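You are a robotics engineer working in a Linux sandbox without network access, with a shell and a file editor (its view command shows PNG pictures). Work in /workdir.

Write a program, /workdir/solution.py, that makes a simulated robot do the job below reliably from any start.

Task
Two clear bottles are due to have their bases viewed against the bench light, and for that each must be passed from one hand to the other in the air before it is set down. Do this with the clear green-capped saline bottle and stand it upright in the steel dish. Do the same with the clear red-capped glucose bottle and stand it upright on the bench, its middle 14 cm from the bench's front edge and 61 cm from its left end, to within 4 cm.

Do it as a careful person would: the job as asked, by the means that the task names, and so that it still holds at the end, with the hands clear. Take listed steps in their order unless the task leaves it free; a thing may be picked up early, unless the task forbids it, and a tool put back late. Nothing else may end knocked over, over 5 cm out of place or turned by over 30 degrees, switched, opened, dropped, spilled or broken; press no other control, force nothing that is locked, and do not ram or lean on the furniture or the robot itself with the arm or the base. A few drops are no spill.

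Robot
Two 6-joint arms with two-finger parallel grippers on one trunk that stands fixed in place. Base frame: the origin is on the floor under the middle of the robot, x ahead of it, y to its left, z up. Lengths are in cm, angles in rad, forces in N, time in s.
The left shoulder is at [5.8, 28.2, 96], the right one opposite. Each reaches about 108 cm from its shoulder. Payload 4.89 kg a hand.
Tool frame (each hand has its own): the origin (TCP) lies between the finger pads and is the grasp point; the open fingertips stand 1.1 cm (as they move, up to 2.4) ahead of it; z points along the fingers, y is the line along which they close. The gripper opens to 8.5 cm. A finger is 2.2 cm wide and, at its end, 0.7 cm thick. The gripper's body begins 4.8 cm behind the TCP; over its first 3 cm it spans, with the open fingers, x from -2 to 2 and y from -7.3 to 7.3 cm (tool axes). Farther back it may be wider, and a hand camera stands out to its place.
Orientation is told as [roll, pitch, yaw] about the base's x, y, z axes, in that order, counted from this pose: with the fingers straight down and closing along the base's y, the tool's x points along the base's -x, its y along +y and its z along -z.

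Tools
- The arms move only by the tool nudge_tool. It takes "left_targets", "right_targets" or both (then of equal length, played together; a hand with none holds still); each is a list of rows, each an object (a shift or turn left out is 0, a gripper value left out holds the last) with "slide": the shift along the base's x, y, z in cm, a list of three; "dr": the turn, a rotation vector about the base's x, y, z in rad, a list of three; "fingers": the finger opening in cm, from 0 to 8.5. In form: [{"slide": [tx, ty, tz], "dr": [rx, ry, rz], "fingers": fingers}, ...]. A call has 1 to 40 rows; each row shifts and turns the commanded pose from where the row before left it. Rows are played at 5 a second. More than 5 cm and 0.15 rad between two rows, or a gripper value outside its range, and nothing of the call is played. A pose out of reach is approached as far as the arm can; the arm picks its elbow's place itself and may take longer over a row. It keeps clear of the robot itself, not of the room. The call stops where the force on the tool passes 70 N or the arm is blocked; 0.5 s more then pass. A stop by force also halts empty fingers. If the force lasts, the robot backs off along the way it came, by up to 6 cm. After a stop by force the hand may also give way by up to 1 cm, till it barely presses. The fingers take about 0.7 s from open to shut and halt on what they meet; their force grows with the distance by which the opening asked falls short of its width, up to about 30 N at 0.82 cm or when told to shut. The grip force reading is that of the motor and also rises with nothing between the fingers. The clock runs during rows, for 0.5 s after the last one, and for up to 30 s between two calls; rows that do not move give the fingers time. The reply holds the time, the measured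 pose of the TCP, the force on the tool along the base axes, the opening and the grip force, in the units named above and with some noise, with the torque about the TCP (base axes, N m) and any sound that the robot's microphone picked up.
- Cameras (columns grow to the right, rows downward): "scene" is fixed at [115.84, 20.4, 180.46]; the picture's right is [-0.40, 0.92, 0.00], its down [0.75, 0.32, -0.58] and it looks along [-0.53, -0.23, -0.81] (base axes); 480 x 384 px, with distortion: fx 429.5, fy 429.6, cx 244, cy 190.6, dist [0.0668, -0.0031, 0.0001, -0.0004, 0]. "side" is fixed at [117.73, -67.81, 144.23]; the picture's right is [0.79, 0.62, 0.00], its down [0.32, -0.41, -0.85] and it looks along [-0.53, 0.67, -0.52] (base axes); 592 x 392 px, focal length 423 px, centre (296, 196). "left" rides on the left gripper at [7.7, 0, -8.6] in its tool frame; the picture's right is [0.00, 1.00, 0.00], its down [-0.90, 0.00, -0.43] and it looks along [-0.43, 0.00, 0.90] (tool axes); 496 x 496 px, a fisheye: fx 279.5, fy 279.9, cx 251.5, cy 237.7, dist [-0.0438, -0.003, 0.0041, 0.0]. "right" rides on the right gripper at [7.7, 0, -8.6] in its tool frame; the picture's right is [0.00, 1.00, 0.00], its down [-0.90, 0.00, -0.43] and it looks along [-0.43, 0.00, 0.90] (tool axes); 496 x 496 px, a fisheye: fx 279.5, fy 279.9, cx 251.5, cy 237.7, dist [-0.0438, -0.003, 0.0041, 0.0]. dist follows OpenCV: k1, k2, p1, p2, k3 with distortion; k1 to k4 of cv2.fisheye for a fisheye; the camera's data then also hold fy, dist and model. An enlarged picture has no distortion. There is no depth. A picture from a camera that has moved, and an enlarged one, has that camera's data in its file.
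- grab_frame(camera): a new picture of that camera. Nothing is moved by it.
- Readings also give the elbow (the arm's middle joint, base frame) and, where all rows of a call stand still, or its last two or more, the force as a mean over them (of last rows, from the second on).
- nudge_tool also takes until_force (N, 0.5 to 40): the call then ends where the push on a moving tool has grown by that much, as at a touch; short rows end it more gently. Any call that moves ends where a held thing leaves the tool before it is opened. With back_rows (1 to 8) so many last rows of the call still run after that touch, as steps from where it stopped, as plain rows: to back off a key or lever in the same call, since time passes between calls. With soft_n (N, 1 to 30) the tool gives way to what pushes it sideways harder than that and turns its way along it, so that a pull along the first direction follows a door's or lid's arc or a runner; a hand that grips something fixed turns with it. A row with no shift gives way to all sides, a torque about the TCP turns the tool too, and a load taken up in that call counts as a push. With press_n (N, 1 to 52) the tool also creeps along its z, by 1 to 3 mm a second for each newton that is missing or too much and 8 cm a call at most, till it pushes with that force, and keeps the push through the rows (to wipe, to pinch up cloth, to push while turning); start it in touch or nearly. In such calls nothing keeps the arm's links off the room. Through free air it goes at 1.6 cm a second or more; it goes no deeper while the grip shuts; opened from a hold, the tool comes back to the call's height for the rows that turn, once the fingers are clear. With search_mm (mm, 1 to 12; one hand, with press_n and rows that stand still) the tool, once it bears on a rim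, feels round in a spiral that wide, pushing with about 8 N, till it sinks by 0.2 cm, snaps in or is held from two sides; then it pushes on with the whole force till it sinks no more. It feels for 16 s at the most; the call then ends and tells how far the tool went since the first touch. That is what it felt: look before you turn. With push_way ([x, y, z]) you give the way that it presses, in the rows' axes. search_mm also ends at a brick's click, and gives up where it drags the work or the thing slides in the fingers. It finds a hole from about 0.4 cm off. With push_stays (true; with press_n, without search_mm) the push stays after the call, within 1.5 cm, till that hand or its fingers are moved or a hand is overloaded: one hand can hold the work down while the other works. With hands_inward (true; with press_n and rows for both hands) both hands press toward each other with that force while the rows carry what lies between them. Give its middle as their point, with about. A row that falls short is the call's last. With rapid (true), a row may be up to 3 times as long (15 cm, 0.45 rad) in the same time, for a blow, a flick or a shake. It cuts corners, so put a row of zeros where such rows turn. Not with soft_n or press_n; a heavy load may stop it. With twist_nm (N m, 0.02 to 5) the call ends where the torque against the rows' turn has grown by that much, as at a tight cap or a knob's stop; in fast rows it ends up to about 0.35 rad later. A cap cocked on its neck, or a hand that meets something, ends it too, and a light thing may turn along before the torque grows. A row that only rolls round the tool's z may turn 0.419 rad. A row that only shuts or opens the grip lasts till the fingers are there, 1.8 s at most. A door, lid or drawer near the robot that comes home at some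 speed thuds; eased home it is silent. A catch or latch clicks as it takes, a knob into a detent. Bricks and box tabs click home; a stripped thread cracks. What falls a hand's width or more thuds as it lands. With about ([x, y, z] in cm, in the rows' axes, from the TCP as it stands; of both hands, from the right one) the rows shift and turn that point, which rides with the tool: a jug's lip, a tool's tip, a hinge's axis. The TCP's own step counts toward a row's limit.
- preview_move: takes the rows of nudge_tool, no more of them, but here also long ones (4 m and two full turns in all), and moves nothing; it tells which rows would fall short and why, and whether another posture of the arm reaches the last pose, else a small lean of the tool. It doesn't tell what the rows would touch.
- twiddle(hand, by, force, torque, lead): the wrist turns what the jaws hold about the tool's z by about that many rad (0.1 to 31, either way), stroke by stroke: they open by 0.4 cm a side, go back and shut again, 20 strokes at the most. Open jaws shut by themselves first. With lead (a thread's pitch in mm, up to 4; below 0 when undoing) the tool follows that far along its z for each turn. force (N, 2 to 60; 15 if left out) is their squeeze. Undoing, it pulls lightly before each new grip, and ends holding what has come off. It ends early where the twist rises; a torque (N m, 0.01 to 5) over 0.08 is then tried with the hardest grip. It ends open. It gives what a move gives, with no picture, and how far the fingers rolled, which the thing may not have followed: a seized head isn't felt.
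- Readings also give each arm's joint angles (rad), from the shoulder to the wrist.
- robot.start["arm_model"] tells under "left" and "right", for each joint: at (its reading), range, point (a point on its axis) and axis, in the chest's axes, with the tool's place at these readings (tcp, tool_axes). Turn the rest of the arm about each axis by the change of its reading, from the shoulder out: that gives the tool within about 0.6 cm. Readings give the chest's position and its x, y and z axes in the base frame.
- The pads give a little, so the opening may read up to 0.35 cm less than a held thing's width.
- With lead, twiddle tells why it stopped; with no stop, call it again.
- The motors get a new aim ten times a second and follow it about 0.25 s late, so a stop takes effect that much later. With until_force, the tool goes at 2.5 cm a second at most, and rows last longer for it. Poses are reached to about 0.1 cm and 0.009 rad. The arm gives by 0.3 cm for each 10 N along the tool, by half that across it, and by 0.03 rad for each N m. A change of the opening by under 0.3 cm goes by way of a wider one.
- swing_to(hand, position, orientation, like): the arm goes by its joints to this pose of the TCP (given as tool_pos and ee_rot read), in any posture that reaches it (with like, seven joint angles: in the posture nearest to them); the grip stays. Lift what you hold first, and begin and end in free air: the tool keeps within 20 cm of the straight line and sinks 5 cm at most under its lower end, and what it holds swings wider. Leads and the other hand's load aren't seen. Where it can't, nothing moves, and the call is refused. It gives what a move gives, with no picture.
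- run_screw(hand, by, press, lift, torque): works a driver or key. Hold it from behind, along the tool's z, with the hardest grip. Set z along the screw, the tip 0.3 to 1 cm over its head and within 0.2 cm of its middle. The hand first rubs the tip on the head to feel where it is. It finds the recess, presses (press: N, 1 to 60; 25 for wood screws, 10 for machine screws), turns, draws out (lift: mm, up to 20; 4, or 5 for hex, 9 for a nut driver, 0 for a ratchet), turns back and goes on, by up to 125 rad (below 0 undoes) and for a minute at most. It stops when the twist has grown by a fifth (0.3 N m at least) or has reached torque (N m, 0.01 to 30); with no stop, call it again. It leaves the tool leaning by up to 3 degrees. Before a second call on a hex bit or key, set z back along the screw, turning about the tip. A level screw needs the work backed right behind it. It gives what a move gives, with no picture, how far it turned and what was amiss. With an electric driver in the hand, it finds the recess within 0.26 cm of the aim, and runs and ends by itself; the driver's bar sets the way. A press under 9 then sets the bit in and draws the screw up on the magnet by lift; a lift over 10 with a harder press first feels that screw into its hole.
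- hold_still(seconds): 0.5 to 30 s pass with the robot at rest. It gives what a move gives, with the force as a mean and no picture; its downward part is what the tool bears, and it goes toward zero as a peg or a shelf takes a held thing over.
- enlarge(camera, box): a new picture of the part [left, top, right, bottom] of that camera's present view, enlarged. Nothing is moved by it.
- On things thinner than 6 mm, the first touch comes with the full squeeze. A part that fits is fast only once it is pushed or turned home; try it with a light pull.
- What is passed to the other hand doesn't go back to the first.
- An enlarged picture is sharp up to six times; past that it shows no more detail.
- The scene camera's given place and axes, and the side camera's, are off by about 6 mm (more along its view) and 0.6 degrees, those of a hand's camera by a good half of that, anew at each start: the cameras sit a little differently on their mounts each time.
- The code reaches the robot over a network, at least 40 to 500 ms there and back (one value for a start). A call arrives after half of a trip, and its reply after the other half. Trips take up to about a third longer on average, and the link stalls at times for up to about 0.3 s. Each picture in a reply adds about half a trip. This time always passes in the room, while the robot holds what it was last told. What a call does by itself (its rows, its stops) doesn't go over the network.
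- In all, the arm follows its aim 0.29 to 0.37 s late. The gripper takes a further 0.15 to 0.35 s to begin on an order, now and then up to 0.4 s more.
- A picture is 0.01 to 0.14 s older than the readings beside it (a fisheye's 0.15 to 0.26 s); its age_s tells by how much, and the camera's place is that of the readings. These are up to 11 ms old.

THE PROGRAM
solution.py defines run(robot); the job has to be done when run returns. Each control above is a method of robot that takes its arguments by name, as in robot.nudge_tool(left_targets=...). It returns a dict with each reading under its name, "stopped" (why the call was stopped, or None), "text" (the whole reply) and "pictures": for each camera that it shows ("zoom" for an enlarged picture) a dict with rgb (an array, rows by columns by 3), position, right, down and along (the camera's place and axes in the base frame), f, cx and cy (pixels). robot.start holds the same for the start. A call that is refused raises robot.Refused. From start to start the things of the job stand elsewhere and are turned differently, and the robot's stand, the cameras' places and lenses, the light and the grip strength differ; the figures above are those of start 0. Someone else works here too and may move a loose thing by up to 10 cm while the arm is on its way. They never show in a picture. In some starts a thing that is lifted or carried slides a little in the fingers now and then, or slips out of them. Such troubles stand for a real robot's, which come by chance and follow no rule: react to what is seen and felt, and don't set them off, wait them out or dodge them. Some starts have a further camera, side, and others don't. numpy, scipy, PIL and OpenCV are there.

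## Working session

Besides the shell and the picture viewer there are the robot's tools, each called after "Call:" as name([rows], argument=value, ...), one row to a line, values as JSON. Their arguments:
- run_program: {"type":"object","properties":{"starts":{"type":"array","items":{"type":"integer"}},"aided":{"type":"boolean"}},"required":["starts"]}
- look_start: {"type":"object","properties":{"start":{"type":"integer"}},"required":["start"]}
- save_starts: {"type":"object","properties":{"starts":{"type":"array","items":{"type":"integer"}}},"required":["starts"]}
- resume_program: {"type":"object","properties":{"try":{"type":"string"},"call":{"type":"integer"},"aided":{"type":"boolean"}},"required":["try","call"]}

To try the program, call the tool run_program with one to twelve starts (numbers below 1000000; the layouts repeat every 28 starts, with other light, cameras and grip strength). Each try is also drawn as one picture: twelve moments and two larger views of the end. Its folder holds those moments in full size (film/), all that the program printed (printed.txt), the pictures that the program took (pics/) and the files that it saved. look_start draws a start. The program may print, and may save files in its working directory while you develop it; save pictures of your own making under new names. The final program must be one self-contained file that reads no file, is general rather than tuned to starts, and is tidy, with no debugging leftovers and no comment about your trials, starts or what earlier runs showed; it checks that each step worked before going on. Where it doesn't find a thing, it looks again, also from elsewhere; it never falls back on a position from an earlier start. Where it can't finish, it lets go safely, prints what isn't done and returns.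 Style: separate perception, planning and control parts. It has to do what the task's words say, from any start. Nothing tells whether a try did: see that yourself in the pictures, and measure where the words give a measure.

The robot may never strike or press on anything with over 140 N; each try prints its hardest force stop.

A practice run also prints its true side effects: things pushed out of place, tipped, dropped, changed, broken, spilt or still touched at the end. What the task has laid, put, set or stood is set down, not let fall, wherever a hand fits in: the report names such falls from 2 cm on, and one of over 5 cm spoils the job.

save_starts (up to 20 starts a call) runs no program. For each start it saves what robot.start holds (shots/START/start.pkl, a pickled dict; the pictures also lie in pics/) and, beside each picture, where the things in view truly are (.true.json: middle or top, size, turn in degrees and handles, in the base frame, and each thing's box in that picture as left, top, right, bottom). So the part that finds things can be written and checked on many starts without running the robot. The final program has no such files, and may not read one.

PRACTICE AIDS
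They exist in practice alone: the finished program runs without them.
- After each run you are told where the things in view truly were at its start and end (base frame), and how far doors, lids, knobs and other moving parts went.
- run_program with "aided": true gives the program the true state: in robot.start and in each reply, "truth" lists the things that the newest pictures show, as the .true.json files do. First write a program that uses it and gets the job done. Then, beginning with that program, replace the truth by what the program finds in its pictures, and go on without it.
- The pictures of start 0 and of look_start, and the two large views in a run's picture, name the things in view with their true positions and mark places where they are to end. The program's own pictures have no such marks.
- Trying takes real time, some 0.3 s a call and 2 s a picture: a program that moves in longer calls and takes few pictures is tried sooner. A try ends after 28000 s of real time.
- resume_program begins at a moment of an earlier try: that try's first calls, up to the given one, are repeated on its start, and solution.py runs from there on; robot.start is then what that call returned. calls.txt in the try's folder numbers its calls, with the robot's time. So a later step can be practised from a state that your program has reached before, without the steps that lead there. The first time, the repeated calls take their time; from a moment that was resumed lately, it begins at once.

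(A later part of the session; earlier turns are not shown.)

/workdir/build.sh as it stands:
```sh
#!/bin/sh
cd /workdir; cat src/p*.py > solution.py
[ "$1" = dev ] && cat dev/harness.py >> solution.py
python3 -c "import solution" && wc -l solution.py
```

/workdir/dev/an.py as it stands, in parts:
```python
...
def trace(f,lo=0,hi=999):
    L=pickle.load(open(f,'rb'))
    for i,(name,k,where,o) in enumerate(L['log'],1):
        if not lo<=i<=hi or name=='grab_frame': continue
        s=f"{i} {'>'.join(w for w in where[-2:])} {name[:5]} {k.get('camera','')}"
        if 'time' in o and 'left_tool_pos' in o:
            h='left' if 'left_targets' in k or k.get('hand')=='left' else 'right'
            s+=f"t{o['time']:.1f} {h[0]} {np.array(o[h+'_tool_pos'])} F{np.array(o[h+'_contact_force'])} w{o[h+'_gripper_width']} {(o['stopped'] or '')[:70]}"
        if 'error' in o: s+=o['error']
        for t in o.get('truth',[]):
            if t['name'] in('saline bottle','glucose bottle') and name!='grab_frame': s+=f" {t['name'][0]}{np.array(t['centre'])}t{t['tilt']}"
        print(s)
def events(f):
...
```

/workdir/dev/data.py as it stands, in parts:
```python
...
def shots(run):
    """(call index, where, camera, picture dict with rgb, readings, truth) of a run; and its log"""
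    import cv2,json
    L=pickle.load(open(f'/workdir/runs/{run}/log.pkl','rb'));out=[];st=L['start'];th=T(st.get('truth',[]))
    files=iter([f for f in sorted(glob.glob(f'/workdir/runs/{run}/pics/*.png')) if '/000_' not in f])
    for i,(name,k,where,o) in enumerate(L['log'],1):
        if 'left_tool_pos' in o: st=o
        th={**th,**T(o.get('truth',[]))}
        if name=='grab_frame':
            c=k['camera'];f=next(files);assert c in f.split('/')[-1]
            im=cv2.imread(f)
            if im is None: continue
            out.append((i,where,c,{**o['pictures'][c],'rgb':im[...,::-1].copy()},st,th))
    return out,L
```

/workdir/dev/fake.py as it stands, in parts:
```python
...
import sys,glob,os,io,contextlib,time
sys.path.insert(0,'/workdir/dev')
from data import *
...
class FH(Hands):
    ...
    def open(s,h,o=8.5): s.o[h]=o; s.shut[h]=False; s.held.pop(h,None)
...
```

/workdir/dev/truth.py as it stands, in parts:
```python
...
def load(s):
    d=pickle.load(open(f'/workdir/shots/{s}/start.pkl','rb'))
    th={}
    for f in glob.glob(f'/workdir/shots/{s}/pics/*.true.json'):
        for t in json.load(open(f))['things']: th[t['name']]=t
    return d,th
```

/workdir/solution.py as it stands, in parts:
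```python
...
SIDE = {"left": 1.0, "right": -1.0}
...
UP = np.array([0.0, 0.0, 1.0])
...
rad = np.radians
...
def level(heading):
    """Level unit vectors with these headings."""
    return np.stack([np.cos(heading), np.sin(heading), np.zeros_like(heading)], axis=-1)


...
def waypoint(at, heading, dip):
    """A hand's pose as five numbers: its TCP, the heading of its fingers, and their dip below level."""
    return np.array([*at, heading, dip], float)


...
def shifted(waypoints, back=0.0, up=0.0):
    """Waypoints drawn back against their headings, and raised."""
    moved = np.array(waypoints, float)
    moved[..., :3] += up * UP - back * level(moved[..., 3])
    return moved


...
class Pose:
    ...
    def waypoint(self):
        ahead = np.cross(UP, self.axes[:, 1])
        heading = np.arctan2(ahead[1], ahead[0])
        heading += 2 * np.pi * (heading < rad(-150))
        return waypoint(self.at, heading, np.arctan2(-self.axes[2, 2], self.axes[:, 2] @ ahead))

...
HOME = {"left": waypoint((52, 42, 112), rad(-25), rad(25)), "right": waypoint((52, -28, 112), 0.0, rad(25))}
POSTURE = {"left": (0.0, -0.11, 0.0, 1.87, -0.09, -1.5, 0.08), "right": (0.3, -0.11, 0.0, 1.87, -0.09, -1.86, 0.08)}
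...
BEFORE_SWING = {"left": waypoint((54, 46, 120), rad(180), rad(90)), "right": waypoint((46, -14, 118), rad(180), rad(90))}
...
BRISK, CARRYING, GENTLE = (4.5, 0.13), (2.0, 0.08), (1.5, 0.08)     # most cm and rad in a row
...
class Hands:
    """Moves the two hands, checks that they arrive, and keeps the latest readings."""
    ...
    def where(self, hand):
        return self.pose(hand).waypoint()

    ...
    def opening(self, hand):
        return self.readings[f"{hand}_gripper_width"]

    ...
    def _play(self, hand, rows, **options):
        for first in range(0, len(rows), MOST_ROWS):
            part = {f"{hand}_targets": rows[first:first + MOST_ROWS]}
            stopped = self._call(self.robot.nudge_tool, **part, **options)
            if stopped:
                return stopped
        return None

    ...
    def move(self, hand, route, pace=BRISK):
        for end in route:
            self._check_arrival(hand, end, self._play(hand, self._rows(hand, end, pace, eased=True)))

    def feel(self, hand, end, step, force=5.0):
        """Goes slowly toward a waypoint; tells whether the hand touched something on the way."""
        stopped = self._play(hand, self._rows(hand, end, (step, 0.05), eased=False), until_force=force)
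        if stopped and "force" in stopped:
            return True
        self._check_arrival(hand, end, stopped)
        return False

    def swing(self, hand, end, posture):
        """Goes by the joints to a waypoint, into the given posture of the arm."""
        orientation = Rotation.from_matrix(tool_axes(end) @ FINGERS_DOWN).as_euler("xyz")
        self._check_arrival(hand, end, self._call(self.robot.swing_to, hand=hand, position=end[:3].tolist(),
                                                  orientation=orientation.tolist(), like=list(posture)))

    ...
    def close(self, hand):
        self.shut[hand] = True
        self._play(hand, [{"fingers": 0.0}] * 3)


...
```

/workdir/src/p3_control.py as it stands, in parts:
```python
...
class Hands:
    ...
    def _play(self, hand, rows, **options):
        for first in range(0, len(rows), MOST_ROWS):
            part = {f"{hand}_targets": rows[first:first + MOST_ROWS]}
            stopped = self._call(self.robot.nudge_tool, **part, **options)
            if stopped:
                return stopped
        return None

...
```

Call:
run_program(starts=[66,67,68,69,71,72,74,76,78], aided=true)

```text
start 66: the program ran to its end; ended at 265 s after 242 calls; force stops 0; side effects: fluid tipped; picture: runs/014_start66/film.png
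truly, at the start (base frame, cm): saline bottle middle [79.3, -3.7, 98.0], turned -72.0 degrees; steel dish middle [75.3, -33.7, 91.0], turned -144.0 degrees; glucose bottle middle [81.5, 14.0, 98.0], turned 62.0 degrees; steel bench top [108.5, 4.5, 90.0], turned -90.0 degrees
truly, at the end (base frame, cm): saline bottle middle [85.4, 2.2, 93.4], turned -37.0 degrees; steel dish middle [75.3, -33.7, 91.0], turned -144.0 degrees; glucose bottle middle [81.5, 14.0, 98.0], turned 62.0 degrees; steel bench top [108.5, 4.5, 90.0], turned -90.0 degrees
truly, parts that move: left bench drawer slides from 0 (shut) to 400 (open) mm: 0 at the start, 0 to 0 on the way, 0 at the end; right bench drawer slides from 0 (shut) to 400 (open) mm: 0 at the start, 0 to 0 on the way, 0 at the end
INJECT saline bottle [-3.3  5.3  0. ]
Starting over with the saline bottle: the saline bottle has been moved.
INJECT dish [-2.9 -9.   0. ] blind 0
dish seen moved [ 75.6 -33.6  90.6]
Starting over with the saline bottle: the right hand did not get there (stopped in row 11 (right hand): the held thing left the tool; the commanded pose is now the measured one).
Starting over with the saline bottle: there is no safe way to reach the bottle's place.
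Starting over with the saline bottle: there is no safe way to reach the bottle's place.
Starting over with the saline bottle: there is no safe way to reach the bottle's place.
Starting over with the saline bottle: there is no safe way to reach the bottle's place.
Starting over with the saline bottle: there is no safe way to reach the bottle's place.
Starting over with the saline bottle: there is no safe way to reach the bottle's place.
Starting over with the saline bottle: there is no safe way to reach the bottle's place.
Starting over with the saline bottle: there is no safe way to reach the bottle's place.
Starting over with the saline bottle: there is no safe way to reach the bottle's place.
Starting over with the saline bottle: there is no safe way to reach the bottle's place.
Starting over with the saline bottle: there is no safe way to reach the bottle's place.
Starting over with the saline bottle: there is no safe way to reach the bottle's place.
Starting over with the saline bottle: there is no safe way to reach the bottle's place.
Starting over with the saline bottle: there is no safe way to reach the bottle's place.
Starting over with the saline bottle: there is no safe way to reach the bottle's place.
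Starting over with the saline bottle: there is no safe way to reach the bottle's place.
Starting over with the saline bottle: there is no safe way to reach the bottle's place.
Starting over with the saline bottle: there is no safe way to reach the bottle's place.
Stopped: the saline bottle did not get to its place in 20 attempts.
Not done: the saline bottle was passed, and does not stand in the steel dish.
Not done: the glucose bottle was not passed, and does not stand at its place on the bench.

start 67: the program ran to its end; ended at 191 s after 166 calls; force stops 0; side effects: none; picture: runs/014_start67/film.png
truly, at the start (base frame, cm): saline bottle middle [79.0, -6.9, 98.0], turned 17.0 degrees; steel dish middle [74.9, -28.6, 91.0], turned -12.0 degrees; glucose bottle middle [81.4, 15.9, 98.0], turned 155.0 degrees; steel bench top [108.5, 4.5, 90.0], turned -90.0 degrees; stop button middle [54.0, -63.9, 131.2], slid to -0.0 (shut 0.0, open 0.5)
truly, at the end (base frame, cm): saline bottle middle [75.2, -27.9, 98.4], turned -44.0 degrees; steel dish middle [74.9, -28.6, 91.0], turned -12.0 degrees; glucose bottle middle [78.7, 33.9, 98.0], turned -140.0 degrees; steel bench top [108.5, 4.5, 90.0], turned -90.0 degrees; stop button middle [54.0, -63.9, 131.2], slid to -0.0 (shut 0.0, open 0.5)
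truly, parts that move: stop button slides from 0 (shut) to 5 (open) mm: -0 at the start, -0 to -0 on the way, -0 at the end; left bench drawer slides from 0 (shut) to 400 (open) mm: 0 at the start, 0 to 0 on the way, 0 at the end; right bench drawer slides from 0 (shut) to 400 (open) mm: 0 at the start, 0 to 0 on the way, 0 at the end
INJECT saline bottle [-4.8  8.   0. ]
Starting over with the saline bottle: the saline bottle has been moved.
INJECT dish [ 4.9 -6.5  0. ] blind 0
dish seen moved [ 75.2 -27.6  90.4]
INJECT glucose bottle [-4.  -8.8  0. ]
Starting over with the glucose bottle: the glucose bottle has been moved.
Done: the saline bottle was passed from hand to hand and stands in the steel dish.
Done: the glucose bottle was passed from hand to hand and stands at its place on the bench.

start 68: the program ran to its end; ended at 169 s after 145 calls; force stops 0; side effects: none; picture: runs/014_start68/film.png
truly, at the start (base frame, cm): saline bottle middle [79.1, -6.4, 98.0], turned 76.0 degrees; steel dish middle [82.1, -36.0, 91.0], turned -14.0 degrees; glucose bottle middle [78.6, 14.5, 98.0], turned -139.0 degrees; steel bench top [113.5, 4.5, 90.0], turned -90.0 degrees
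truly, at the end (base frame, cm): saline bottle middle [82.2, -35.9, 98.4], turned 1.0 degrees; steel dish middle [82.1, -36.0, 91.0], turned -14.0 degrees; glucose bottle middle [83.2, 34.0, 98.0], turned -75.0 degrees; steel bench top [113.5, 4.5, 90.0], turned -90.0 degrees; stop button middle [59.0, -63.9, 131.2], slid to -0.0 (shut 0.0, open 0.5)
truly, parts that move: stop button slides from 0 (shut) to 5 (open) mm: -0 at the start, -0 to -0 on the way, -0 at the end; right bench drawer slides from 0 (shut) to 400 (open) mm: 0 at the start, 0 to 0 on the way, 0 at the end; left bench drawer slides from 0 (shut) to 400 (open) mm: 0 at the start, 0 to 0 on the way, 0 at the end; main switch turns from 0 (shut) to 90 (open) degrees: 90 at the start, 90 to 90 on the way, 90 at the end
INJECT saline bottle [0.9 6.3 0. ]
Starting over with the saline bottle: the saline bottle has been moved.
INJECT dish [-4.4  1.5  0. ] blind 0
dish seen moved [ 82.2 -35.9  90.6]
INJECT glucose bottle [-0.2 -7.8  0. ]
Starting over with the glucose bottle: the glucose bottle has been moved.
Done: the saline bottle was passed from hand to hand and stands in the steel dish.
Done: the glucose bottle was passed from hand to hand and stands at its place on the bench.

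start 69: the program ran to its end; ended at 311 s after 230 calls; force stops 0; side effects: none; picture: runs/014_start69/film.png
truly, at the start (base frame, cm): saline bottle middle [81.3, -10.8, 98.0], turned 165.0 degrees; steel dish middle [79.8, -31.2, 91.0], turned -26.0 degrees; glucose bottle middle [81.4, 9.1, 98.0], turned 93.0 degrees; steel bench top [113.5, -0.5, 90.0], turned -90.0 degrees
truly, at the end (base frame, cm): saline bottle middle [80.3, -31.1, 98.4], turned 91.0 degrees; steel dish middle [79.7, -31.1, 91.0], turned -26.0 degrees; glucose bottle middle [84.5, 29.0, 98.0], turned 158.0 degrees; steel bench top [113.5, -0.5, 90.0], turned -90.0 degrees
truly, parts that move: right bench drawer slides from 0 (shut) to 400 (open) mm: 0 at the start, 0 to 0 on the way, 0 at the end; left bench drawer slides from 0 (shut) to 400 (open) mm: 0 at the start, 0 to 0 on the way, 0 at the end; stirrer plate stir dial turns from 0 (shut) to 180 (open) degrees: 0 at the start, 0 to 0 on the way, 0 at the end
INJECT saline bottle [-2.5  8.6  0. ]
Starting over with the saline bottle: the saline bottle has been moved.
Starting over with the saline bottle: the saline bottle slipped in or out of the left hand.
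INJECT dish [-3.8  1.8  0. ] blind 2
dish seen moved [ 80.  -30.9  90.4]
INJECT glucose bottle [ 4.3 -6.7  0. ]
Starting over with the glucose bottle: the glucose bottle has been moved.
Done: the saline bottle was passed from hand to hand and stands in the steel dish.
Done: the glucose bottle was passed from hand to hand and stands at its place on the bench.

start 71: the program ran to its end; ended at 483 s after 408 calls; force stops 0; side effects: fluid tipped; picture: runs/014_start71/film.png
truly, at the start (base frame, cm): saline bottle middle [72.6, -6.3, 98.0], turned -140.0 degrees; steel dish middle [70.1, -26.2, 91.0], turned 2.0 degrees; glucose bottle middle [75.7, 14.0, 98.0], turned -84.0 degrees; steel bench top [103.5, 4.5, 90.0], turned -90.0 degrees; lab beaker middle [94.0, 26.0, 94.7], turned -70.0 degrees; left bench drawer middle [78.6, 30.3, 77.2], slid to 0.0 (shut 0.0, open 40.0); wetted ampicillin vial middle [90.5, -13.0, 93.2], turned -100.0 degrees
truly, at the end (base frame, cm): saline bottle middle [70.3, -26.4, 98.4], turned 166.0 degrees; steel dish middle [70.1, -26.2, 91.0], turned 2.0 degrees; glucose bottle middle [85.4, 18.4, 93.4], turned -105.0 degrees; steel bench top [103.5, 4.5, 90.0], turned -90.0 degrees; right bench drawer middle [78.6, -20.3, 77.2], slid to 0.0 (shut 0.0, open 40.0)
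truly, parts that move: left bench drawer slides from 0 (shut) to 400 (open) mm: 0 at the start, 0 to 0 on the way, 0 at the end; right bench drawer slides from 0 (shut) to 400 (open) mm: 0 at the start, 0 to 0 on the way, 0 at the end; stop button slides from 0 (shut) to 5 (open) mm: -0 at the start, -0 to -0 on the way, -0 at the end
INJECT saline bottle [4.2 5.7 0. ]
Starting over with the saline bottle: the saline bottle has been moved.
Starting over with the saline bottle: the saline bottle slid too far in the left hand.
INJECT dish [ 0.2 -5.   0. ] blind 0
dish seen moved [ 70.3 -26.4  90.5]
INJECT glucose bottle [-5.9 -2.   0. ]
Starting over with the glucose bottle: the glucose bottle has been moved.
Starting over with the glucose bottle: the glucose bottle slid too far in the right hand.
Starting over with the glucose bottle: the left hand did not get there (stopped in row 13 (left hand): the held thing left the tool; the commanded pose is now the measured one).
Starting over with the glucose bottle: there is no safe way to reach the bottle's place.
Starting over with the glucose bottle: there is no safe way to reach the bottle's place.
Starting over with the glucose bottle: there is no safe way to reach the bottle's place.
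Starting over with the glucose bottle: there is no safe way to reach the bottle's place.
Starting over with the glucose bottle: there is no safe way to reach the bottle's place.
Starting over with the glucose bottle: there is no safe way to reach the bottle's place.
Starting over with the glucose bottle: there is no safe way to reach the bottle's place.
Starting over with the glucose bottle: there is no safe way to reach the bottle's place.
Starting over with the glucose bottle: there is no safe way to reach the bottle's place.
Starting over with the glucose bottle: there is no safe way to reach the bottle's place.
Starting over with the glucose bottle: there is no safe way to reach the bottle's place.
Starting over with the glucose bottle: there is no safe way to reach the bottle's place.
Starting over with the glucose bottle: there is no safe way to reach the bottle's place.
Starting over with the glucose bottle: there is no safe way to reach the bottle's place.
Starting over with the glucose bottle: there is no safe way to reach the bottle's place.
Starting over with the glucose bottle: there is no safe way to reach the bottle's place.
Starting over with the glucose bottle: there is no safe way to reach the bottle's place.
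Stopped: the glucose bottle did not get to its place in 20 attempts.
Done: the saline bottle was passed from hand to hand and stands in the steel dish.
Not done: the glucose bottle was passed, and does not stand at its place on the bench.

start 72: the program ran to its end; ended at 202 s after 166 calls; force stops 0; side effects: none; picture: runs/014_start72/film.png
truly, at the start (base frame, cm): saline bottle middle [68.2, -0.7, 98.0], turned 44.0 degrees; steel dish middle [70.4, -22.3, 91.0], turned -37.0 degrees; glucose bottle middle [68.9, 18.8, 98.0], turned -128.0 degrees; steel bench top [103.5, 9.5, 90.0], turned -90.0 degrees
truly, at the end (base frame, cm): saline bottle middle [70.3, -22.8, 98.4], turned -13.0 degrees; steel dish middle [70.4, -22.3, 91.0], turned -37.0 degrees; glucose bottle middle [73.9, 38.9, 98.0], turned -67.0 degrees; steel bench top [103.5, 9.5, 90.0], turned -90.0 degrees; left bench drawer middle [78.6, 35.3, 77.2], slid to 0.0 (shut 0.0, open 40.0)
truly, parts that move: left bench drawer slides from 0 (shut) to 400 (open) mm: 0 at the start, 0 to 0 on the way, 0 at the end; right bench drawer slides from 0 (shut) to 400 (open) mm: 0 at the start, 0 to 0 on the way, 0 at the end; stop button slides from 0 (shut) to 5 (open) mm: -0 at the start, -0 to -0 on the way, -0 at the end; speed dial turns from 0 (shut) to 90 (open) degrees: 0 at the start, 0 to 0 on the way, 0 at the end
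INJECT saline bottle [ 7.7 -0.4  0. ]
Starting over with the saline bottle: the saline bottle has been moved.
INJECT dish [-9.5  2.5  0. ] blind 0
dish seen moved [ 70.3 -22.7  90.5]
INJECT glucose bottle [7.2 1.8 0. ]
Starting over with the glucose bottle: the glucose bottle has been moved.
Done: the saline bottle was passed from hand to hand and stands in the steel dish.
Done: the glucose bottle was passed from hand to hand and stands at its place on the bench.

start 74: the program ran to its end; ended at 293 s after 246 calls; force stops 0; side effects: none; picture: runs/014_start74/film.png
truly, at the start (base frame, cm): saline bottle middle [82.0, 0.0, 98.0], turned -90.0 degrees; steel dish middle [81.1, -34.4, 91.0], turned 30.0 degrees; glucose bottle middle [85.1, 20.2, 98.0], turned -38.0 degrees; steel bench top [113.5, 9.5, 90.0], turned -90.0 degrees
truly, at the end (base frame, cm): saline bottle middle [80.9, -33.8, 98.4], turned -180.0 degrees; steel dish middle [80.8, -34.6, 91.0], turned 31.0 degrees; glucose bottle middle [83.8, 38.9, 98.0], turned 16.0 degrees; steel bench top [113.5, 9.5, 90.0], turned -90.0 degrees
truly, parts that move: right bench drawer slides from 0 (shut) to 400 (open) mm: 0 at the start, 0 to 0 on the way, 0 at the end; left bench drawer slides from 0 (shut) to 400 (open) mm: 0 at the start, 0 to 0 on the way, 0 at the end; stop button slides from 0 (shut) to 5 (open) mm: -0 at the start, -0 to -0 on the way, -0 at the end; speed dial turns from 0 (shut) to 90 (open) degrees: 0 at the start, 0 to 0 on the way, 0 at the end
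INJECT saline bottle [1.8 7.9 0. ]
Starting over with the saline bottle: the saline bottle has been moved.
INJECT dish [-3.5 -2.   0. ] blind 2
dish seen moved [ 80.8 -33.9  90.5]
Starting over with the saline bottle: the right hand did not get there (stopped in row 5 (right hand): the held thing left the tool; the commanded pose is now the measured one).
INJECT glucose bottle [-1.3 -7.7  0. ]
Starting over with the glucose bottle: the glucose bottle has been moved.
Starting over with the glucose bottle: the glucose bottle slipped in or out of the right hand.
Starting over with the glucose bottle: the left hand did not get there (stopped in row 18 (left hand): the held thing left the tool; the commanded pose is now the measured one).
Done: the saline bottle was passed from hand to hand and stands in the steel dish.
Done: the glucose bottle was passed from hand to hand and stands at its place on the bench.

start 76: the program ran to its end; ended at 223 s after 165 calls; force stops 0; side effects: none; picture: runs/014_start76/film.png
truly, at the start (base frame, cm): saline bottle middle [72.0, -10.0, 98.0], turned -90.0 degrees; steel dish middle [72.2, -31.1, 91.0], turned -5.0 degrees; glucose bottle middle [74.3, 8.3, 98.0], turned 139.0 degrees; steel bench top [103.5, -0.5, 90.0], turned -90.0 degrees; wetted ampicillin vial middle [90.5, -18.0, 93.2], turned -100.0 degrees
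truly, at the end (base frame, cm): saline bottle middle [72.7, -31.4, 98.4], turned -151.0 degrees; steel dish middle [72.2, -31.1, 91.0], turned -5.0 degrees; glucose bottle middle [74.2, 29.2, 98.0], turned -161.0 degrees; steel bench top [103.5, -0.5, 90.0], turned -90.0 degrees; right bench drawer middle [78.6, -25.3, 77.2], slid to 0.0 (shut 0.0, open 40.0); wetted ampicillin vial middle [90.5, -18.0, 93.2], turned -100.0 degrees
truly, parts that move: right bench drawer slides from 0 (shut) to 400 (open) mm: 0 at the start, 0 to 0 on the way, 0 at the end; left bench drawer slides from 0 (shut) to 400 (open) mm: 0 at the start, 0 to 0 on the way, 0 at the end
INJECT saline bottle [-6.5  7.   0. ]
Starting over with the saline bottle: the saline bottle has been moved.
INJECT dish [ 0.5 -9.9  0. ] blind 0
dish seen moved [ 72.5 -31.6  90.5]
INJECT glucose bottle [-2.1 -8.2  0. ]
Starting over with the glucose bottle: the glucose bottle has been moved.
Done: the saline bottle was passed from hand to hand and stands in the steel dish.
Done: the glucose bottle was passed from hand to hand and stands at its place on the bench.

start 78: the program ran to its end; ended at 321 s after 202 calls; force stops 0; side effects: none; picture: runs/014_start78/film.png
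truly, at the start (base frame, cm): saline bottle middle [69.3, -6.5, 98.0], turned 84.0 degrees; steel dish middle [69.0, -38.2, 91.0], turned -176.0 degrees; glucose bottle middle [71.6, 13.8, 98.0], turned 20.0 degrees; steel bench top [103.5, 4.5, 90.0], turned -90.0 degrees
truly, at the end (base frame, cm): saline bottle middle [68.3, -37.5, 98.4], turned 32.0 degrees; steel dish middle [69.0, -38.2, 91.0], turned -176.0 degrees; glucose bottle middle [74.3, 34.3, 98.0], turned 80.0 degrees; steel bench top [103.5, 4.5, 90.0], turned -90.0 degrees; stop button middle [49.0, -63.9, 131.2], slid to -0.0 (shut 0.0, open 0.5); right bench drawer middle [78.6, -20.3, 77.2], slid to 0.0 (shut 0.0, open 40.0)
truly, parts that move: stop button slides from 0 (shut) to 5 (open) mm: -0 at the start, -0 to -0 on the way, -0 at the end; right bench drawer slides from 0 (shut) to 400 (open) mm: 0 at the start, 0 to 0 on the way, 0 at the end; left bench drawer slides from 0 (shut) to 400 (open) mm: 0 at the start, 0 to 0 on the way, 0 at the end; speed dial turns from 0 (shut) to 90 (open) degrees: 0 at the start, 0 to 0 on the way, 0 at the end; main switch turns from 0 (shut) to 90 (open) degrees: 90 at the start, 90 to 90 on the way, 90 at the end; stirrer plate stir dial turns from 0 (shut) to 180 (open) degrees: 0 at the start, 0 to 0 on the way, 0 at the end
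INJECT saline bottle [7.9 1.5 0. ]
Starting over with the saline bottle: the saline bottle has been moved.
Starting over with the saline bottle: the saline bottle slipped in or out of the left hand.
INJECT dish [-4.  -0.5  0. ] blind 2
Starting over with the saline bottle: the saline bottle did not come to stand at the height of its place.
dish seen moved [ 68.2 -37.6  90.6]
INJECT glucose bottle [-0.4 -9.   0. ]
Starting over with the glucose bottle: the glucose bottle has been moved.
Done: the saline bottle was passed from hand to hand and stands in the steel dish.
Done: the glucose bottle was passed from hand to hand and stands at its place on the bench.
```

```bash
cd /workdir; cat > /tmp/t1.py <<'E'
import sys,glob,pickle,numpy as np
sys.path.insert(0,'/workdir/dev')
from data import *
np.set_printoptions(precision=1,suppress=True,linewidth=200)
for f in sorted(glob.glob('/workdir/runs/0*/log.pkl')):
    L=pickle.load(open(f,'rb'))
    if 'log' not in L: continue
    log=L['log']
    for i,(n,k,w,o) in enumerate(log):
        if n=='nudge_tool' and 'left the tool' in (o.get('stopped') or ''):
            h='left' if 'left_targets' in k else 'right'; rows=k[h+'_targets']
            prev=[x[3] for x in log[:i] if 'left_tool_pos' in x[3]][-1]
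            if prev[h+'_gripper_width']>5: continue
            r=int(o['stopped'].split('row ')[1].split()[0]); sl=np.array([x['slide'] for x in rows])
            print(f.split('/')[-2],'call',i+1,h,'row',r,'of',len(rows),'speed',np.round(5*np.linalg.norm(sl[max(r-4,0):r],axis=1),1),'from',np.array(prev[h+'_tool_pos']),'to',np.array(o[h+'_tool_pos']),'w',o[h+'_gripper_width'],[l for l in o['text'].split('\n') if 'thud' in l][:1])
            near=None
            for j in range(i,min(i+12,len(log))):
                oo=log[j][3]
                ts=[t for t in oo.get('truth',[]) if t['name']==('saline bottle' if h=='right' else 'glucose bottle')]
                if ts and (near is None or np.linalg.norm(np.subtract(ts[0]['centre'],near))>0.3): near=ts[0]['centre']; print('     ',j+1,log[j][2][-2:],near,ts[0]['tilt'])
E
python3 /tmp/t1.py 2>&1 | cut -c1-230 | head -40; ls runs/014_start66/film | head -20
```

```text
010_start29 call 127 left row 10 of 16 speed [8.3 8.6 8.6 8.3] from [ 80.4  10.6 111.8] to [ 79.8  20.3 110.5] w 0.01 []
      127 ['carry', 'move'] [80.4, 13.5, 98.0] 0
012_start53 call 50 right row 22 of 34 speed [9.5 9.3 9.1 8.9] from [ 79.5  -4.3 111.9] to [ 77.1 -31.5 110.7] w 0.0 []
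      50 ['carry', 'move'] [77.8, -23.3, 98.0] 0
014_start66 call 63 right row 11 of 24 speed [8.1 8.7 9.  9.3] from [ 79.3  -3.7 111.7] to [ 78.  -12.9 111.1] w 0.0 []
      63 ['carry', 'move'] [85.4, 2.2, 93.4] 90
014_start71 call 196 left row 13 of 17 speed [8.6 8.3 7.7 6.8] from [ 75.5  14.3 111.9] to [ 74.6  28.4 110. ] w 0.0 []
      196 ['carry', 'move'] [85.4, 18.4, 93.4] 90
014_start74 call 90 right row 5 of 5 speed [5.6 6.7 5.6 2.3] from [ 77.2 -35.5 105.5] to [ 77.2 -35.6 109.8] w 0.02 []
      90 ['carry', 'move'] [77.3, -35.5, 98.4] 0
014_start74 call 202 left row 18 of 19 speed [5.4 4.5 3.4 2.2] from [ 81.1  20.4 111.8] to [ 83.5  37.8 109.5] w 0.0 []
      202 ['carry', 'move'] [82.9, 32.7, 98.0] 0
00_0s.png
01_51s.png
02_118s.png
03_147s.png
04_182s.png
05_200s.png
06_219s.png
07_233s.png
08_245s.png
09_252s.png
10_259s.png
11_265s.png
```

```bash
cd /workdir; cat > dev/e_drop.py <<'E'

import pickle
CONFIGS = [(15, 6.0), (0, 6.0), (15, 2.0), (0, 2.0)]
def run(robot):
    H = Hands(robot); events = []; rng = np.random.default_rng(int(robot.start['pictures']['scene']['rgb'].sum()))
    H.move("right", [BEFORE_SWING["right"]]); H.swing("right", HOME["right"], POSTURE["right"])
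    H.move("left", [BEFORE_SWING["left"]]); H.swing("left", HOME["left"], POSTURE["left"])
    def thing(name, look=False):
        if look or not [t for t in H.readings.get('truth', []) if t['name'] == name]:
            for cam in ('scene', 'left', 'right'):
                r = [t for t in robot.grab_frame(camera=cam)['truth'] if t['name'] == name]
                if r: return r[0]
        return [t for t in H.readings['truth'] if t['name'] == name][0]
    cycles = 0
    for hand, name, heading in (("left", "glucose bottle", rad(-25)), ("right", "saline bottle", rad(25))):
        try:
            home = np.array(thing(name, True)['centre']) - 8 * UP; fresh = True
            H.open(hand, 6.2)
            for n in range(30):
                dip, h = CONFIGS[rng.integers(len(CONFIGS))]
                foot = np.array(thing(name)['centre']) - 8 * UP
                hold = waypoint(foot + 14.9 * UP, heading, rad(dip))
                H.move(hand, ([shifted(hold, 10, 1)] if fresh else []) + [hold], CARRYING); fresh = False
                H.close(hand); cycles += 1
                a = waypoint(home + (14.9 + h) * UP, heading, rad(dip)); b = a + [0, 8 * SIDE[hand], 0, 0, 0]
                legs = [shifted(hold, up=h), b, a, b, a]; slipped = False
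                for k, leg in enumerate(legs):
                    before = H.where(hand)
                    try: H.move(hand, [leg], CARRYING)
                    except Trouble: pass
                    if H.opening(hand) < 3.3:
                        H._play(hand, [{}] * 8)
                        t = thing(name, True); d = np.array(t['centre']) - H.where(hand)[:3]
                        events.append((hand, dip, h, k, round(float(d @ level(np.array(heading))), 1), round(float(np.array(t['centre'])[0] - before[0]), 1), t['tilt'], t['centre'], before[:3].round(1).tolist(), H.where(hand)[:3].round(1).tolist()))
                        slipped = True; break
                if slipped:
                    H.move(hand, [shifted(H.where(hand), 10, 3)], CARRYING); H.open(hand, 6.2); fresh = True
                    if events[-1][6] > 20: break
                    continue
                H.feel(hand, shifted(H.where(hand), up=-h - 1.5), 0.5); H.open(hand, 6.2)
            H.move(hand, [shifted(H.where(hand), 10, 4), HOME[hand]])
        except Exception as e:
            print(hand, 'error', repr(e)[:80]); break
    pickle.dump((cycles, events), open('drop.pkl', 'wb'))
    print(cycles, len(events))
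E
cat src/p0* src/p1* src/p2* src/p3* dev/e_drop.py > solution.py; python3 -c "import solution"
```

```text
(no output)
```

Call:
run_program(starts=[52,53,29,66,71,74,105,50], aided=true)

```text
start 52: the program ran to its end; ended at 1073 s after 540 calls; force stops 0; side effects: fluid was dropped, not set down; saline bottle was let fall 6 cm into its place; picture: runs/015_start52/film.png
truly, at the start (base frame, cm): saline bottle middle [77.1, -5.6, 98.0], turned -148.0 degrees; steel dish middle [77.9, -33.7, 91.0], turned 167.0 degrees; glucose bottle middle [80.8, 15.9, 98.0], turned -83.0 degrees; steel bench top [108.5, 4.5, 90.0], turned -90.0 degrees
truly, at the end (base frame, cm): saline bottle middle [77.5, -13.5, 98.0], turned -145.0 degrees; steel dish middle [77.9, -33.7, 91.0], turned 167.0 degrees; glucose bottle middle [80.9, 21.0, 98.0], turned -88.0 degrees; steel bench top [108.5, 4.5, 90.0], turned -90.0 degrees
truly, parts that move: left bench drawer slides from 0 (shut) to 400 (open) mm: 0 at the start, 0 to 0 on the way, 0 at the end; right bench drawer slides from 0 (shut) to 400 (open) mm: 0 at the start, 0 to 0 on the way, 0 at the end
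57 13

start 53: the program ran to its end; ended at 372 s after 175 calls; force stops 0; side effects: none; picture: runs/015_start53/film.png
truly, at the start (base frame, cm): saline bottle middle [79.6, -4.0, 98.0], turned -54.0 degrees; steel dish middle [76.2, -47.4, 91.0], turned 149.0 degrees; glucose bottle middle [79.7, 16.3, 98.0], turned -133.0 degrees; steel bench top [108.5, 4.5, 90.0], turned -90.0 degrees
truly, at the end (base frame, cm): saline bottle middle [79.6, -4.0, 98.0], turned -54.0 degrees; steel dish middle [76.2, -47.4, 91.0], turned 149.0 degrees; glucose bottle middle [79.6, 22.2, 98.0], turned -141.0 degrees; steel bench top [108.5, 4.5, 90.0], turned -90.0 degrees; lab beaker middle [99.0, 26.0, 94.7], turned -70.0 degrees; left bench drawer middle [83.6, 30.3, 77.2], slid to 0.0 (shut 0.0, open 40.0); ink pad middle [100.0, 55.0, 90.8], turned -90.0 degrees; bottle cap middle [117.0, 25.0, 105.3], turned -80.0 degrees; wetted cefazolin vial middle [95.5, -8.0, 93.2], turned -102.0 degrees; sterile water bottle middle [117.0, 25.0, 97.9], turned -80.0 degrees; wetted vancomycin vial middle [100.5, -8.0, 93.2], turned -74.0 degrees
truly, parts that move: left bench drawer slides from 0 (shut) to 400 (open) mm: 0 at the start, 0 to 0 on the way, 0 at the end
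left error Trouble('the left hand did not get there (stopped in row 6 (left hand): the held
19 3

start 29: the program ran to its end; ended at 268 s after 133 calls; force stops 0; side effects: none; picture: runs/015_start29/film.png
truly, at the start (base frame, cm): saline bottle middle [77.9, -8.8, 98.0], turned 84.0 degrees; steel dish middle [77.0, -43.0, 91.0], turned -13.0 degrees; glucose bottle middle [80.4, 10.7, 98.0], turned -28.0 degrees; steel bench top [108.5, -0.5, 90.0], turned -90.0 degrees
truly, at the end (base frame, cm): saline bottle middle [77.9, -8.8, 98.0], turned 84.0 degrees; steel dish middle [77.0, -43.0, 91.0], turned -13.0 degrees; glucose bottle middle [79.4, 15.6, 98.1], turned -46.0 degrees; steel bench top [108.5, -0.5, 90.0], turned -90.0 degrees; lab beaker middle [99.0, 21.0, 94.7], turned -70.0 degrees; left bench drawer middle [83.6, 25.3, 77.2], slid to 0.0 (shut 0.0, open 40.0); bottle cap middle [117.0, 20.0, 105.3], turned -80.0 degrees; ink pad middle [100.0, 50.0, 90.8], turned -90.0 degrees; wetted cefazolin vial middle [95.5, -13.0, 93.2], turned -102.0 degrees; sterile water bottle middle [117.0, 20.0, 97.9], turned -80.0 degrees; wetted vancomycin vial middle [100.5, -13.0, 93.2], turned -74.0 degrees
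truly, parts that move: left bench drawer slides from 0 (shut) to 400 (open) mm: 0 at the start, 0 to 0 on the way, 0 at the end
left error Trouble('the left hand did not get there (stopped in row 6 (left hand): the held
14 4

start 66: the program ran to its end; ended at 84 s after 32 calls; force stops 0; side effects: none; picture: runs/015_start66/film.png
truly, at the start (base frame, cm): saline bottle middle [79.3, -3.7, 98.0], turned -72.0 degrees; steel dish middle [75.3, -33.7, 91.0], turned -144.0 degrees; glucose bottle middle [81.5, 14.0, 98.0], turned 62.0 degrees; steel bench top [108.5, 4.5, 90.0], turned -90.0 degrees
truly, at the end (base frame, cm): saline bottle middle [79.3, -3.7, 98.0], turned -72.0 degrees; steel dish middle [75.3, -33.7, 91.0], turned -144.0 degrees; glucose bottle middle [80.9, 19.8, 98.1], turned 44.0 degrees; steel bench top [108.5, 4.5, 90.0], turned -90.0 degrees; lab beaker middle [99.0, 26.0, 94.7], turned -70.0 degrees; left bench drawer middle [83.6, 30.3, 77.2], slid to 0.0 (shut 0.0, open 40.0); bottle cap middle [117.0, 25.0, 105.3], turned -80.0 degrees; wetted cefazolin vial middle [95.5, -8.0, 93.2], turned -102.0 degrees; sterile water bottle middle [117.0, 25.0, 97.9], turned -80.0 degrees; ink pad middle [100.0, 55.0, 90.8], turned -90.0 degrees; wetted vancomycin vial middle [100.5, -8.0, 93.2], turned -74.0 degrees; wetted ampicillin vial middle [95.5, -13.0, 93.2], turned -100.0 degrees; blue vial rack middle [98.0, -13.0, 91.0], turned -90.0 degrees; wetted meropenem vial middle [100.5, -13.0, 93.2], turned -110.0 degrees
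truly, parts that move: left bench drawer slides from 0 (shut) to 400 (open) mm: 0 at the start, 0 to 0 on the way, 0 at the end
left error Trouble('the left hand did not get there (stopped in row 5 (left hand): the held
3 1

start 71: the program ran to its end; ended at 654 s after 265 calls; force stops 0; side effects: fluid tipped; picture: runs/015_start71/film.png
truly, at the start (base frame, cm): saline bottle middle [72.6, -6.3, 98.0], turned -140.0 degrees; steel dish middle [70.1, -26.2, 91.0], turned 2.0 degrees; glucose bottle middle [75.7, 14.0, 98.0], turned -84.0 degrees; steel bench top [103.5, 4.5, 90.0], turned -90.0 degrees; lab beaker middle [94.0, 26.0, 94.7], turned -70.0 degrees; left bench drawer middle [78.6, 30.3, 77.2], slid to 0.0 (shut 0.0, open 40.0); wetted ampicillin vial middle [90.5, -13.0, 93.2], turned -100.0 degrees
truly, at the end (base frame, cm): saline bottle middle [72.3, -12.2, 98.1], turned -144.0 degrees; steel dish middle [69.7, -30.7, 91.0], turned -1.0 degrees; glucose bottle middle [74.6, 12.1, 93.4], turned 0.0 degrees; steel bench top [103.5, 4.5, 90.0], turned -90.0 degrees; wetted ampicillin vial middle [90.5, -13.0, 93.2], turned -100.0 degrees; wetted cefazolin vial middle [90.5, -8.0, 93.2], turned -102.0 degrees; blue vial rack middle [93.0, -13.0, 91.0], turned -90.0 degrees; wetted meropenem vial middle [95.5, -13.0, 93.2], turned -110.0 degrees; wetted vancomycin vial middle [95.5, -8.0, 93.2], turned -74.0 degrees; right bench drawer middle [78.6, -20.3, 77.2], slid to 0.0 (shut 0.0, open 40.0); flip cap middle [107.5, -13.0, 96.3], turned -79.0 degrees; flip cap middle [107.5, -8.0, 96.3], turned -85.0 degrees; dry ampicillin vial middle [107.5, -13.0, 93.2], turned -79.0 degrees; dry cefazolin vial middle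 [107.5, -8.0, 93.2], turned -85.0 degrees; white vial rack middle [110.0, -13.0, 91.0], turned -90.0 degrees; flip cap middle [112.5, -13.0, 96.3], turned -112.0 degrees
truly, parts that move: left bench drawer slides from 0 (shut) to 400 (open) mm: 0 at the start, 0 to 0 on the way, 0 at the end; right bench drawer slides from 0 (shut) to 400 (open) mm: 0 at the start, 0 to 0 on the way, 0 at the end
right error Trouble('the right hand did not get there (stopped in row 6 (right hand): the he
28 4

start 74: the program ran to its end; ended at 640 s after 311 calls; force stops 0; side effects: none; picture: runs/015_start74/film.png
truly, at the start (base frame, cm): saline bottle middle [82.0, 0.0, 98.0], turned -90.0 degrees; steel dish middle [81.1, -34.4, 91.0], turned 30.0 degrees; glucose bottle middle [85.1, 20.2, 98.0], turned -38.0 degrees; steel bench top [113.5, 9.5, 90.0], turned -90.0 degrees
truly, at the end (base frame, cm): saline bottle middle [82.0, -0.2, 98.0], turned -91.0 degrees; steel dish middle [81.1, -34.4, 91.0], turned 30.0 degrees; glucose bottle middle [85.2, 26.2, 98.0], turned -35.0 degrees; steel bench top [113.5, 9.5, 90.0], turned -90.0 degrees
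truly, parts that move: left bench drawer slides from 0 (shut) to 400 (open) mm: 0 at the start, 0 to 0 on the way, 0 at the end; right bench drawer slides from 0 (shut) to 400 (open) mm: 0 at the start, 0 to 0 on the way, 0 at the end
32 6

start 105: the program ran to its end; ended at 645 s after 293 calls; force stops 0; side effects: fluid tipped; picture: runs/015_start105/film.png
truly, at the start (base frame, cm): saline bottle middle [84.2, -6.2, 98.0], turned 153.0 degrees; steel dish middle [75.3, -43.5, 91.0], turned -13.0 degrees; glucose bottle middle [80.0, 16.3, 98.0], turned -27.0 degrees; steel bench top [108.5, 4.5, 90.0], turned -90.0 degrees; stop button middle [54.0, -63.9, 131.2], slid to -0.0 (shut 0.0, open 0.5)
truly, at the end (base frame, cm): saline bottle middle [84.2, -6.2, 98.0], turned 160.0 degrees; steel dish middle [75.3, -43.5, 91.0], turned -13.0 degrees; glucose bottle middle [79.1, 19.6, 93.4], turned -11.0 degrees; steel bench top [108.5, 4.5, 90.0], turned -90.0 degrees; stop button middle [54.0, -63.9, 131.2], slid to -0.0 (shut 0.0, open 0.5)
truly, parts that move: stop button slides from 0 (shut) to 5 (open) mm: -0 at the start, -0 to -0 on the way, -0 at the end; left bench drawer slides from 0 (shut) to 400 (open) mm: 0 at the start, 0 to 0 on the way, 0 at the end; right bench drawer slides from 0 (shut) to 400 (open) mm: 0 at the start, 0 to 0 on the way, 0 at the end
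31 3

start 50: the program ran to its end; ended at 167 s after 78 calls; force stops 0; side effects: none; picture: runs/015_start50/film.png
truly, at the start (base frame, cm): saline bottle middle [69.3, -6.5, 98.0], turned 84.0 degrees; steel dish middle [69.0, -38.2, 91.0], turned -176.0 degrees; glucose bottle middle [71.6, 13.8, 98.0], turned 20.0 degrees; steel bench top [103.5, 4.5, 90.0], turned -90.0 degrees
truly, at the end (base frame, cm): saline bottle middle [69.3, -6.5, 98.0], turned 84.0 degrees; steel dish middle [69.0, -38.2, 91.0], turned -176.0 degrees; glucose bottle middle [69.2, 21.1, 98.3], turned 54.0 degrees; steel bench top [103.5, 4.5, 90.0], turned -90.0 degrees; lab beaker middle [94.0, 26.0, 94.7], turned -70.0 degrees; wetted cefazolin vial middle [90.5, -8.0, 93.2], turned -102.0 degrees; left bench drawer middle [78.6, 30.3, 77.2], slid to 0.0 (shut 0.0, open 40.0); wetted vancomycin vial middle [95.5, -8.0, 93.2], turned -74.0 degrees; wetted ampicillin vial middle [90.5, -13.0, 93.2], turned -100.0 degrees; blue vial rack middle [93.0, -13.0, 91.0], turned -90.0 degrees; wetted meropenem vial middle [95.5, -13.0, 93.2], turned -110.0 degrees; right bench drawer middle [78.6, -20.3, 77.2], slid to 0.0 (shut 0.0, open 40.0); bottle cap middle [112.0, 25.0, 105.3], turned -80.0 degrees
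truly, parts that move: right bench drawer slides from 0 (shut) to 400 (open) mm: 0 at the start, 0 to 0 on the way, 0 at the end; left bench drawer slides from 0 (shut) to 400 (open) mm: 0 at the start, 0 to 0 on the way, 0 at the end
left error Trouble('the left hand did not get there (stopped in row 6 (left hand): the held
8 2
```

```bash
cd /workdir; ./build.sh; python3 - <<'E' 2>&1 | head -50
import pickle,glob
E=[]
for f in sorted(glob.glob('runs/015*/drop.pkl')):
    c,ev=pickle.load(open(f,'rb'))
    for e in ev: E.append((e[1],e[2],e[3],f.split('/')[1][9:],e[0][0],'ahead',e[4],'dx',e[5],'tilt',e[6],'z',e[7][2],'handz',e[9][2]))
for e in sorted(E): print(*e)
E
```

```text
1163 solution.py
0 2.0 1 29 l ahead 1.0 dx 0.6 tilt 16 z 98.4 handz 107.6
0 2.0 1 53 l ahead 0.7 dx 0.8 tilt 12 z 98.4 handz 107.7
0 2.0 1 66 l ahead 0.6 dx 0.5 tilt 15 z 98.4 handz 107.7
0 2.0 1 71 r ahead 0.7 dx 0.6 tilt 14 z 98.4 handz 107.7
0 2.0 4 52 l ahead -1.1 dx -0.3 tilt 21 z 98.5 handz 107.6
0 2.0 4 74 l ahead -1.1 dx -0.3 tilt 22 z 98.5 handz 107.6
0 6.0 1 29 l ahead 0.8 dx 0.4 tilt 0 z 98.0 handz 110.9
0 6.0 1 50 l ahead 0.0 dx 0.4 tilt 0 z 98.0 handz 110.9
0 6.0 1 52 l ahead 0.5 dx 0.2 tilt 0 z 98.0 handz 111.0
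0 6.0 1 52 l ahead 1.0 dx -0.3 tilt 0 z 98.0 handz 110.9
0 6.0 1 52 l ahead 1.9 dx 0.1 tilt 0 z 98.0 handz 110.9
0 6.0 1 52 r ahead 0.4 dx 0.4 tilt 0 z 98.0 handz 110.8
0 6.0 1 52 r ahead 2.1 dx -0.1 tilt 0 z 98.0 handz 110.9
0 6.0 1 74 l ahead 0.5 dx 0.1 tilt 0 z 98.0 handz 110.9
0 6.0 2 52 r ahead -2.3 dx 0.1 tilt 0 z 98.0 handz 110.9
0 6.0 2 52 r ahead -1.1 dx 0.0 tilt 0 z 98.0 handz 110.8
0 6.0 2 71 r ahead -1.1 dx 0.2 tilt 0 z 98.0 handz 111.0
15 2.0 2 50 l ahead -2.1 dx -1.4 tilt 27 z 98.4 handz 107.3
15 2.0 4 105 l ahead -2.3 dx -0.7 tilt 90 z 93.4 handz 106.7
15 2.0 4 71 l ahead -0.3 dx -1.0 tilt 90 z 93.4 handz 107.0
15 6.0 0 105 r ahead 0.1 dx 0.2 tilt 0 z 98.0 handz 110.8
15 6.0 0 105 r ahead 0.2 dx 0.3 tilt 0 z 98.0 handz 110.9
15 6.0 0 53 l ahead 0.1 dx 0.0 tilt 0 z 98.0 handz 111.0
15 6.0 0 74 r ahead 0.1 dx 0.1 tilt 0 z 98.0 handz 110.8
15 6.0 1 29 l ahead 0.1 dx 0.1 tilt 0 z 98.0 handz 111.0
15 6.0 1 53 l ahead 2.6 dx 0.1 tilt 0 z 98.0 handz 110.9
15 6.0 1 71 l ahead 1.2 dx -0.0 tilt 0 z 98.0 handz 110.9
15 6.0 2 52 l ahead -1.9 dx 0.0 tilt 0 z 98.0 handz 110.9
15 6.0 3 29 l ahead 1.5 dx -0.1 tilt 0 z 98.0 handz 111.0
15 6.0 3 52 l ahead 1.0 dx 0.1 tilt 0 z 98.0 handz 110.8
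15 6.0 3 52 r ahead 0.7 dx -0.0 tilt 0 z 98.0 handz 110.9
15 6.0 3 52 r ahead 1.5 dx 0.0 tilt 0 z 98.0 handz 110.9
15 6.0 3 74 r ahead 1.4 dx 0.2 tilt 0 z 98.0 handz 111.0
15 6.0 4 52 l ahead -1.4 dx -0.0 tilt 0 z 98.0 handz 110.8
15 6.0 4 74 r ahead -0.2 dx 0.3 tilt 0 z 98.0 handz 111.1
15 6.0 4 74 r ahead -0.0 dx -0.1 tilt 0 z 98.0 handz 111.0
```

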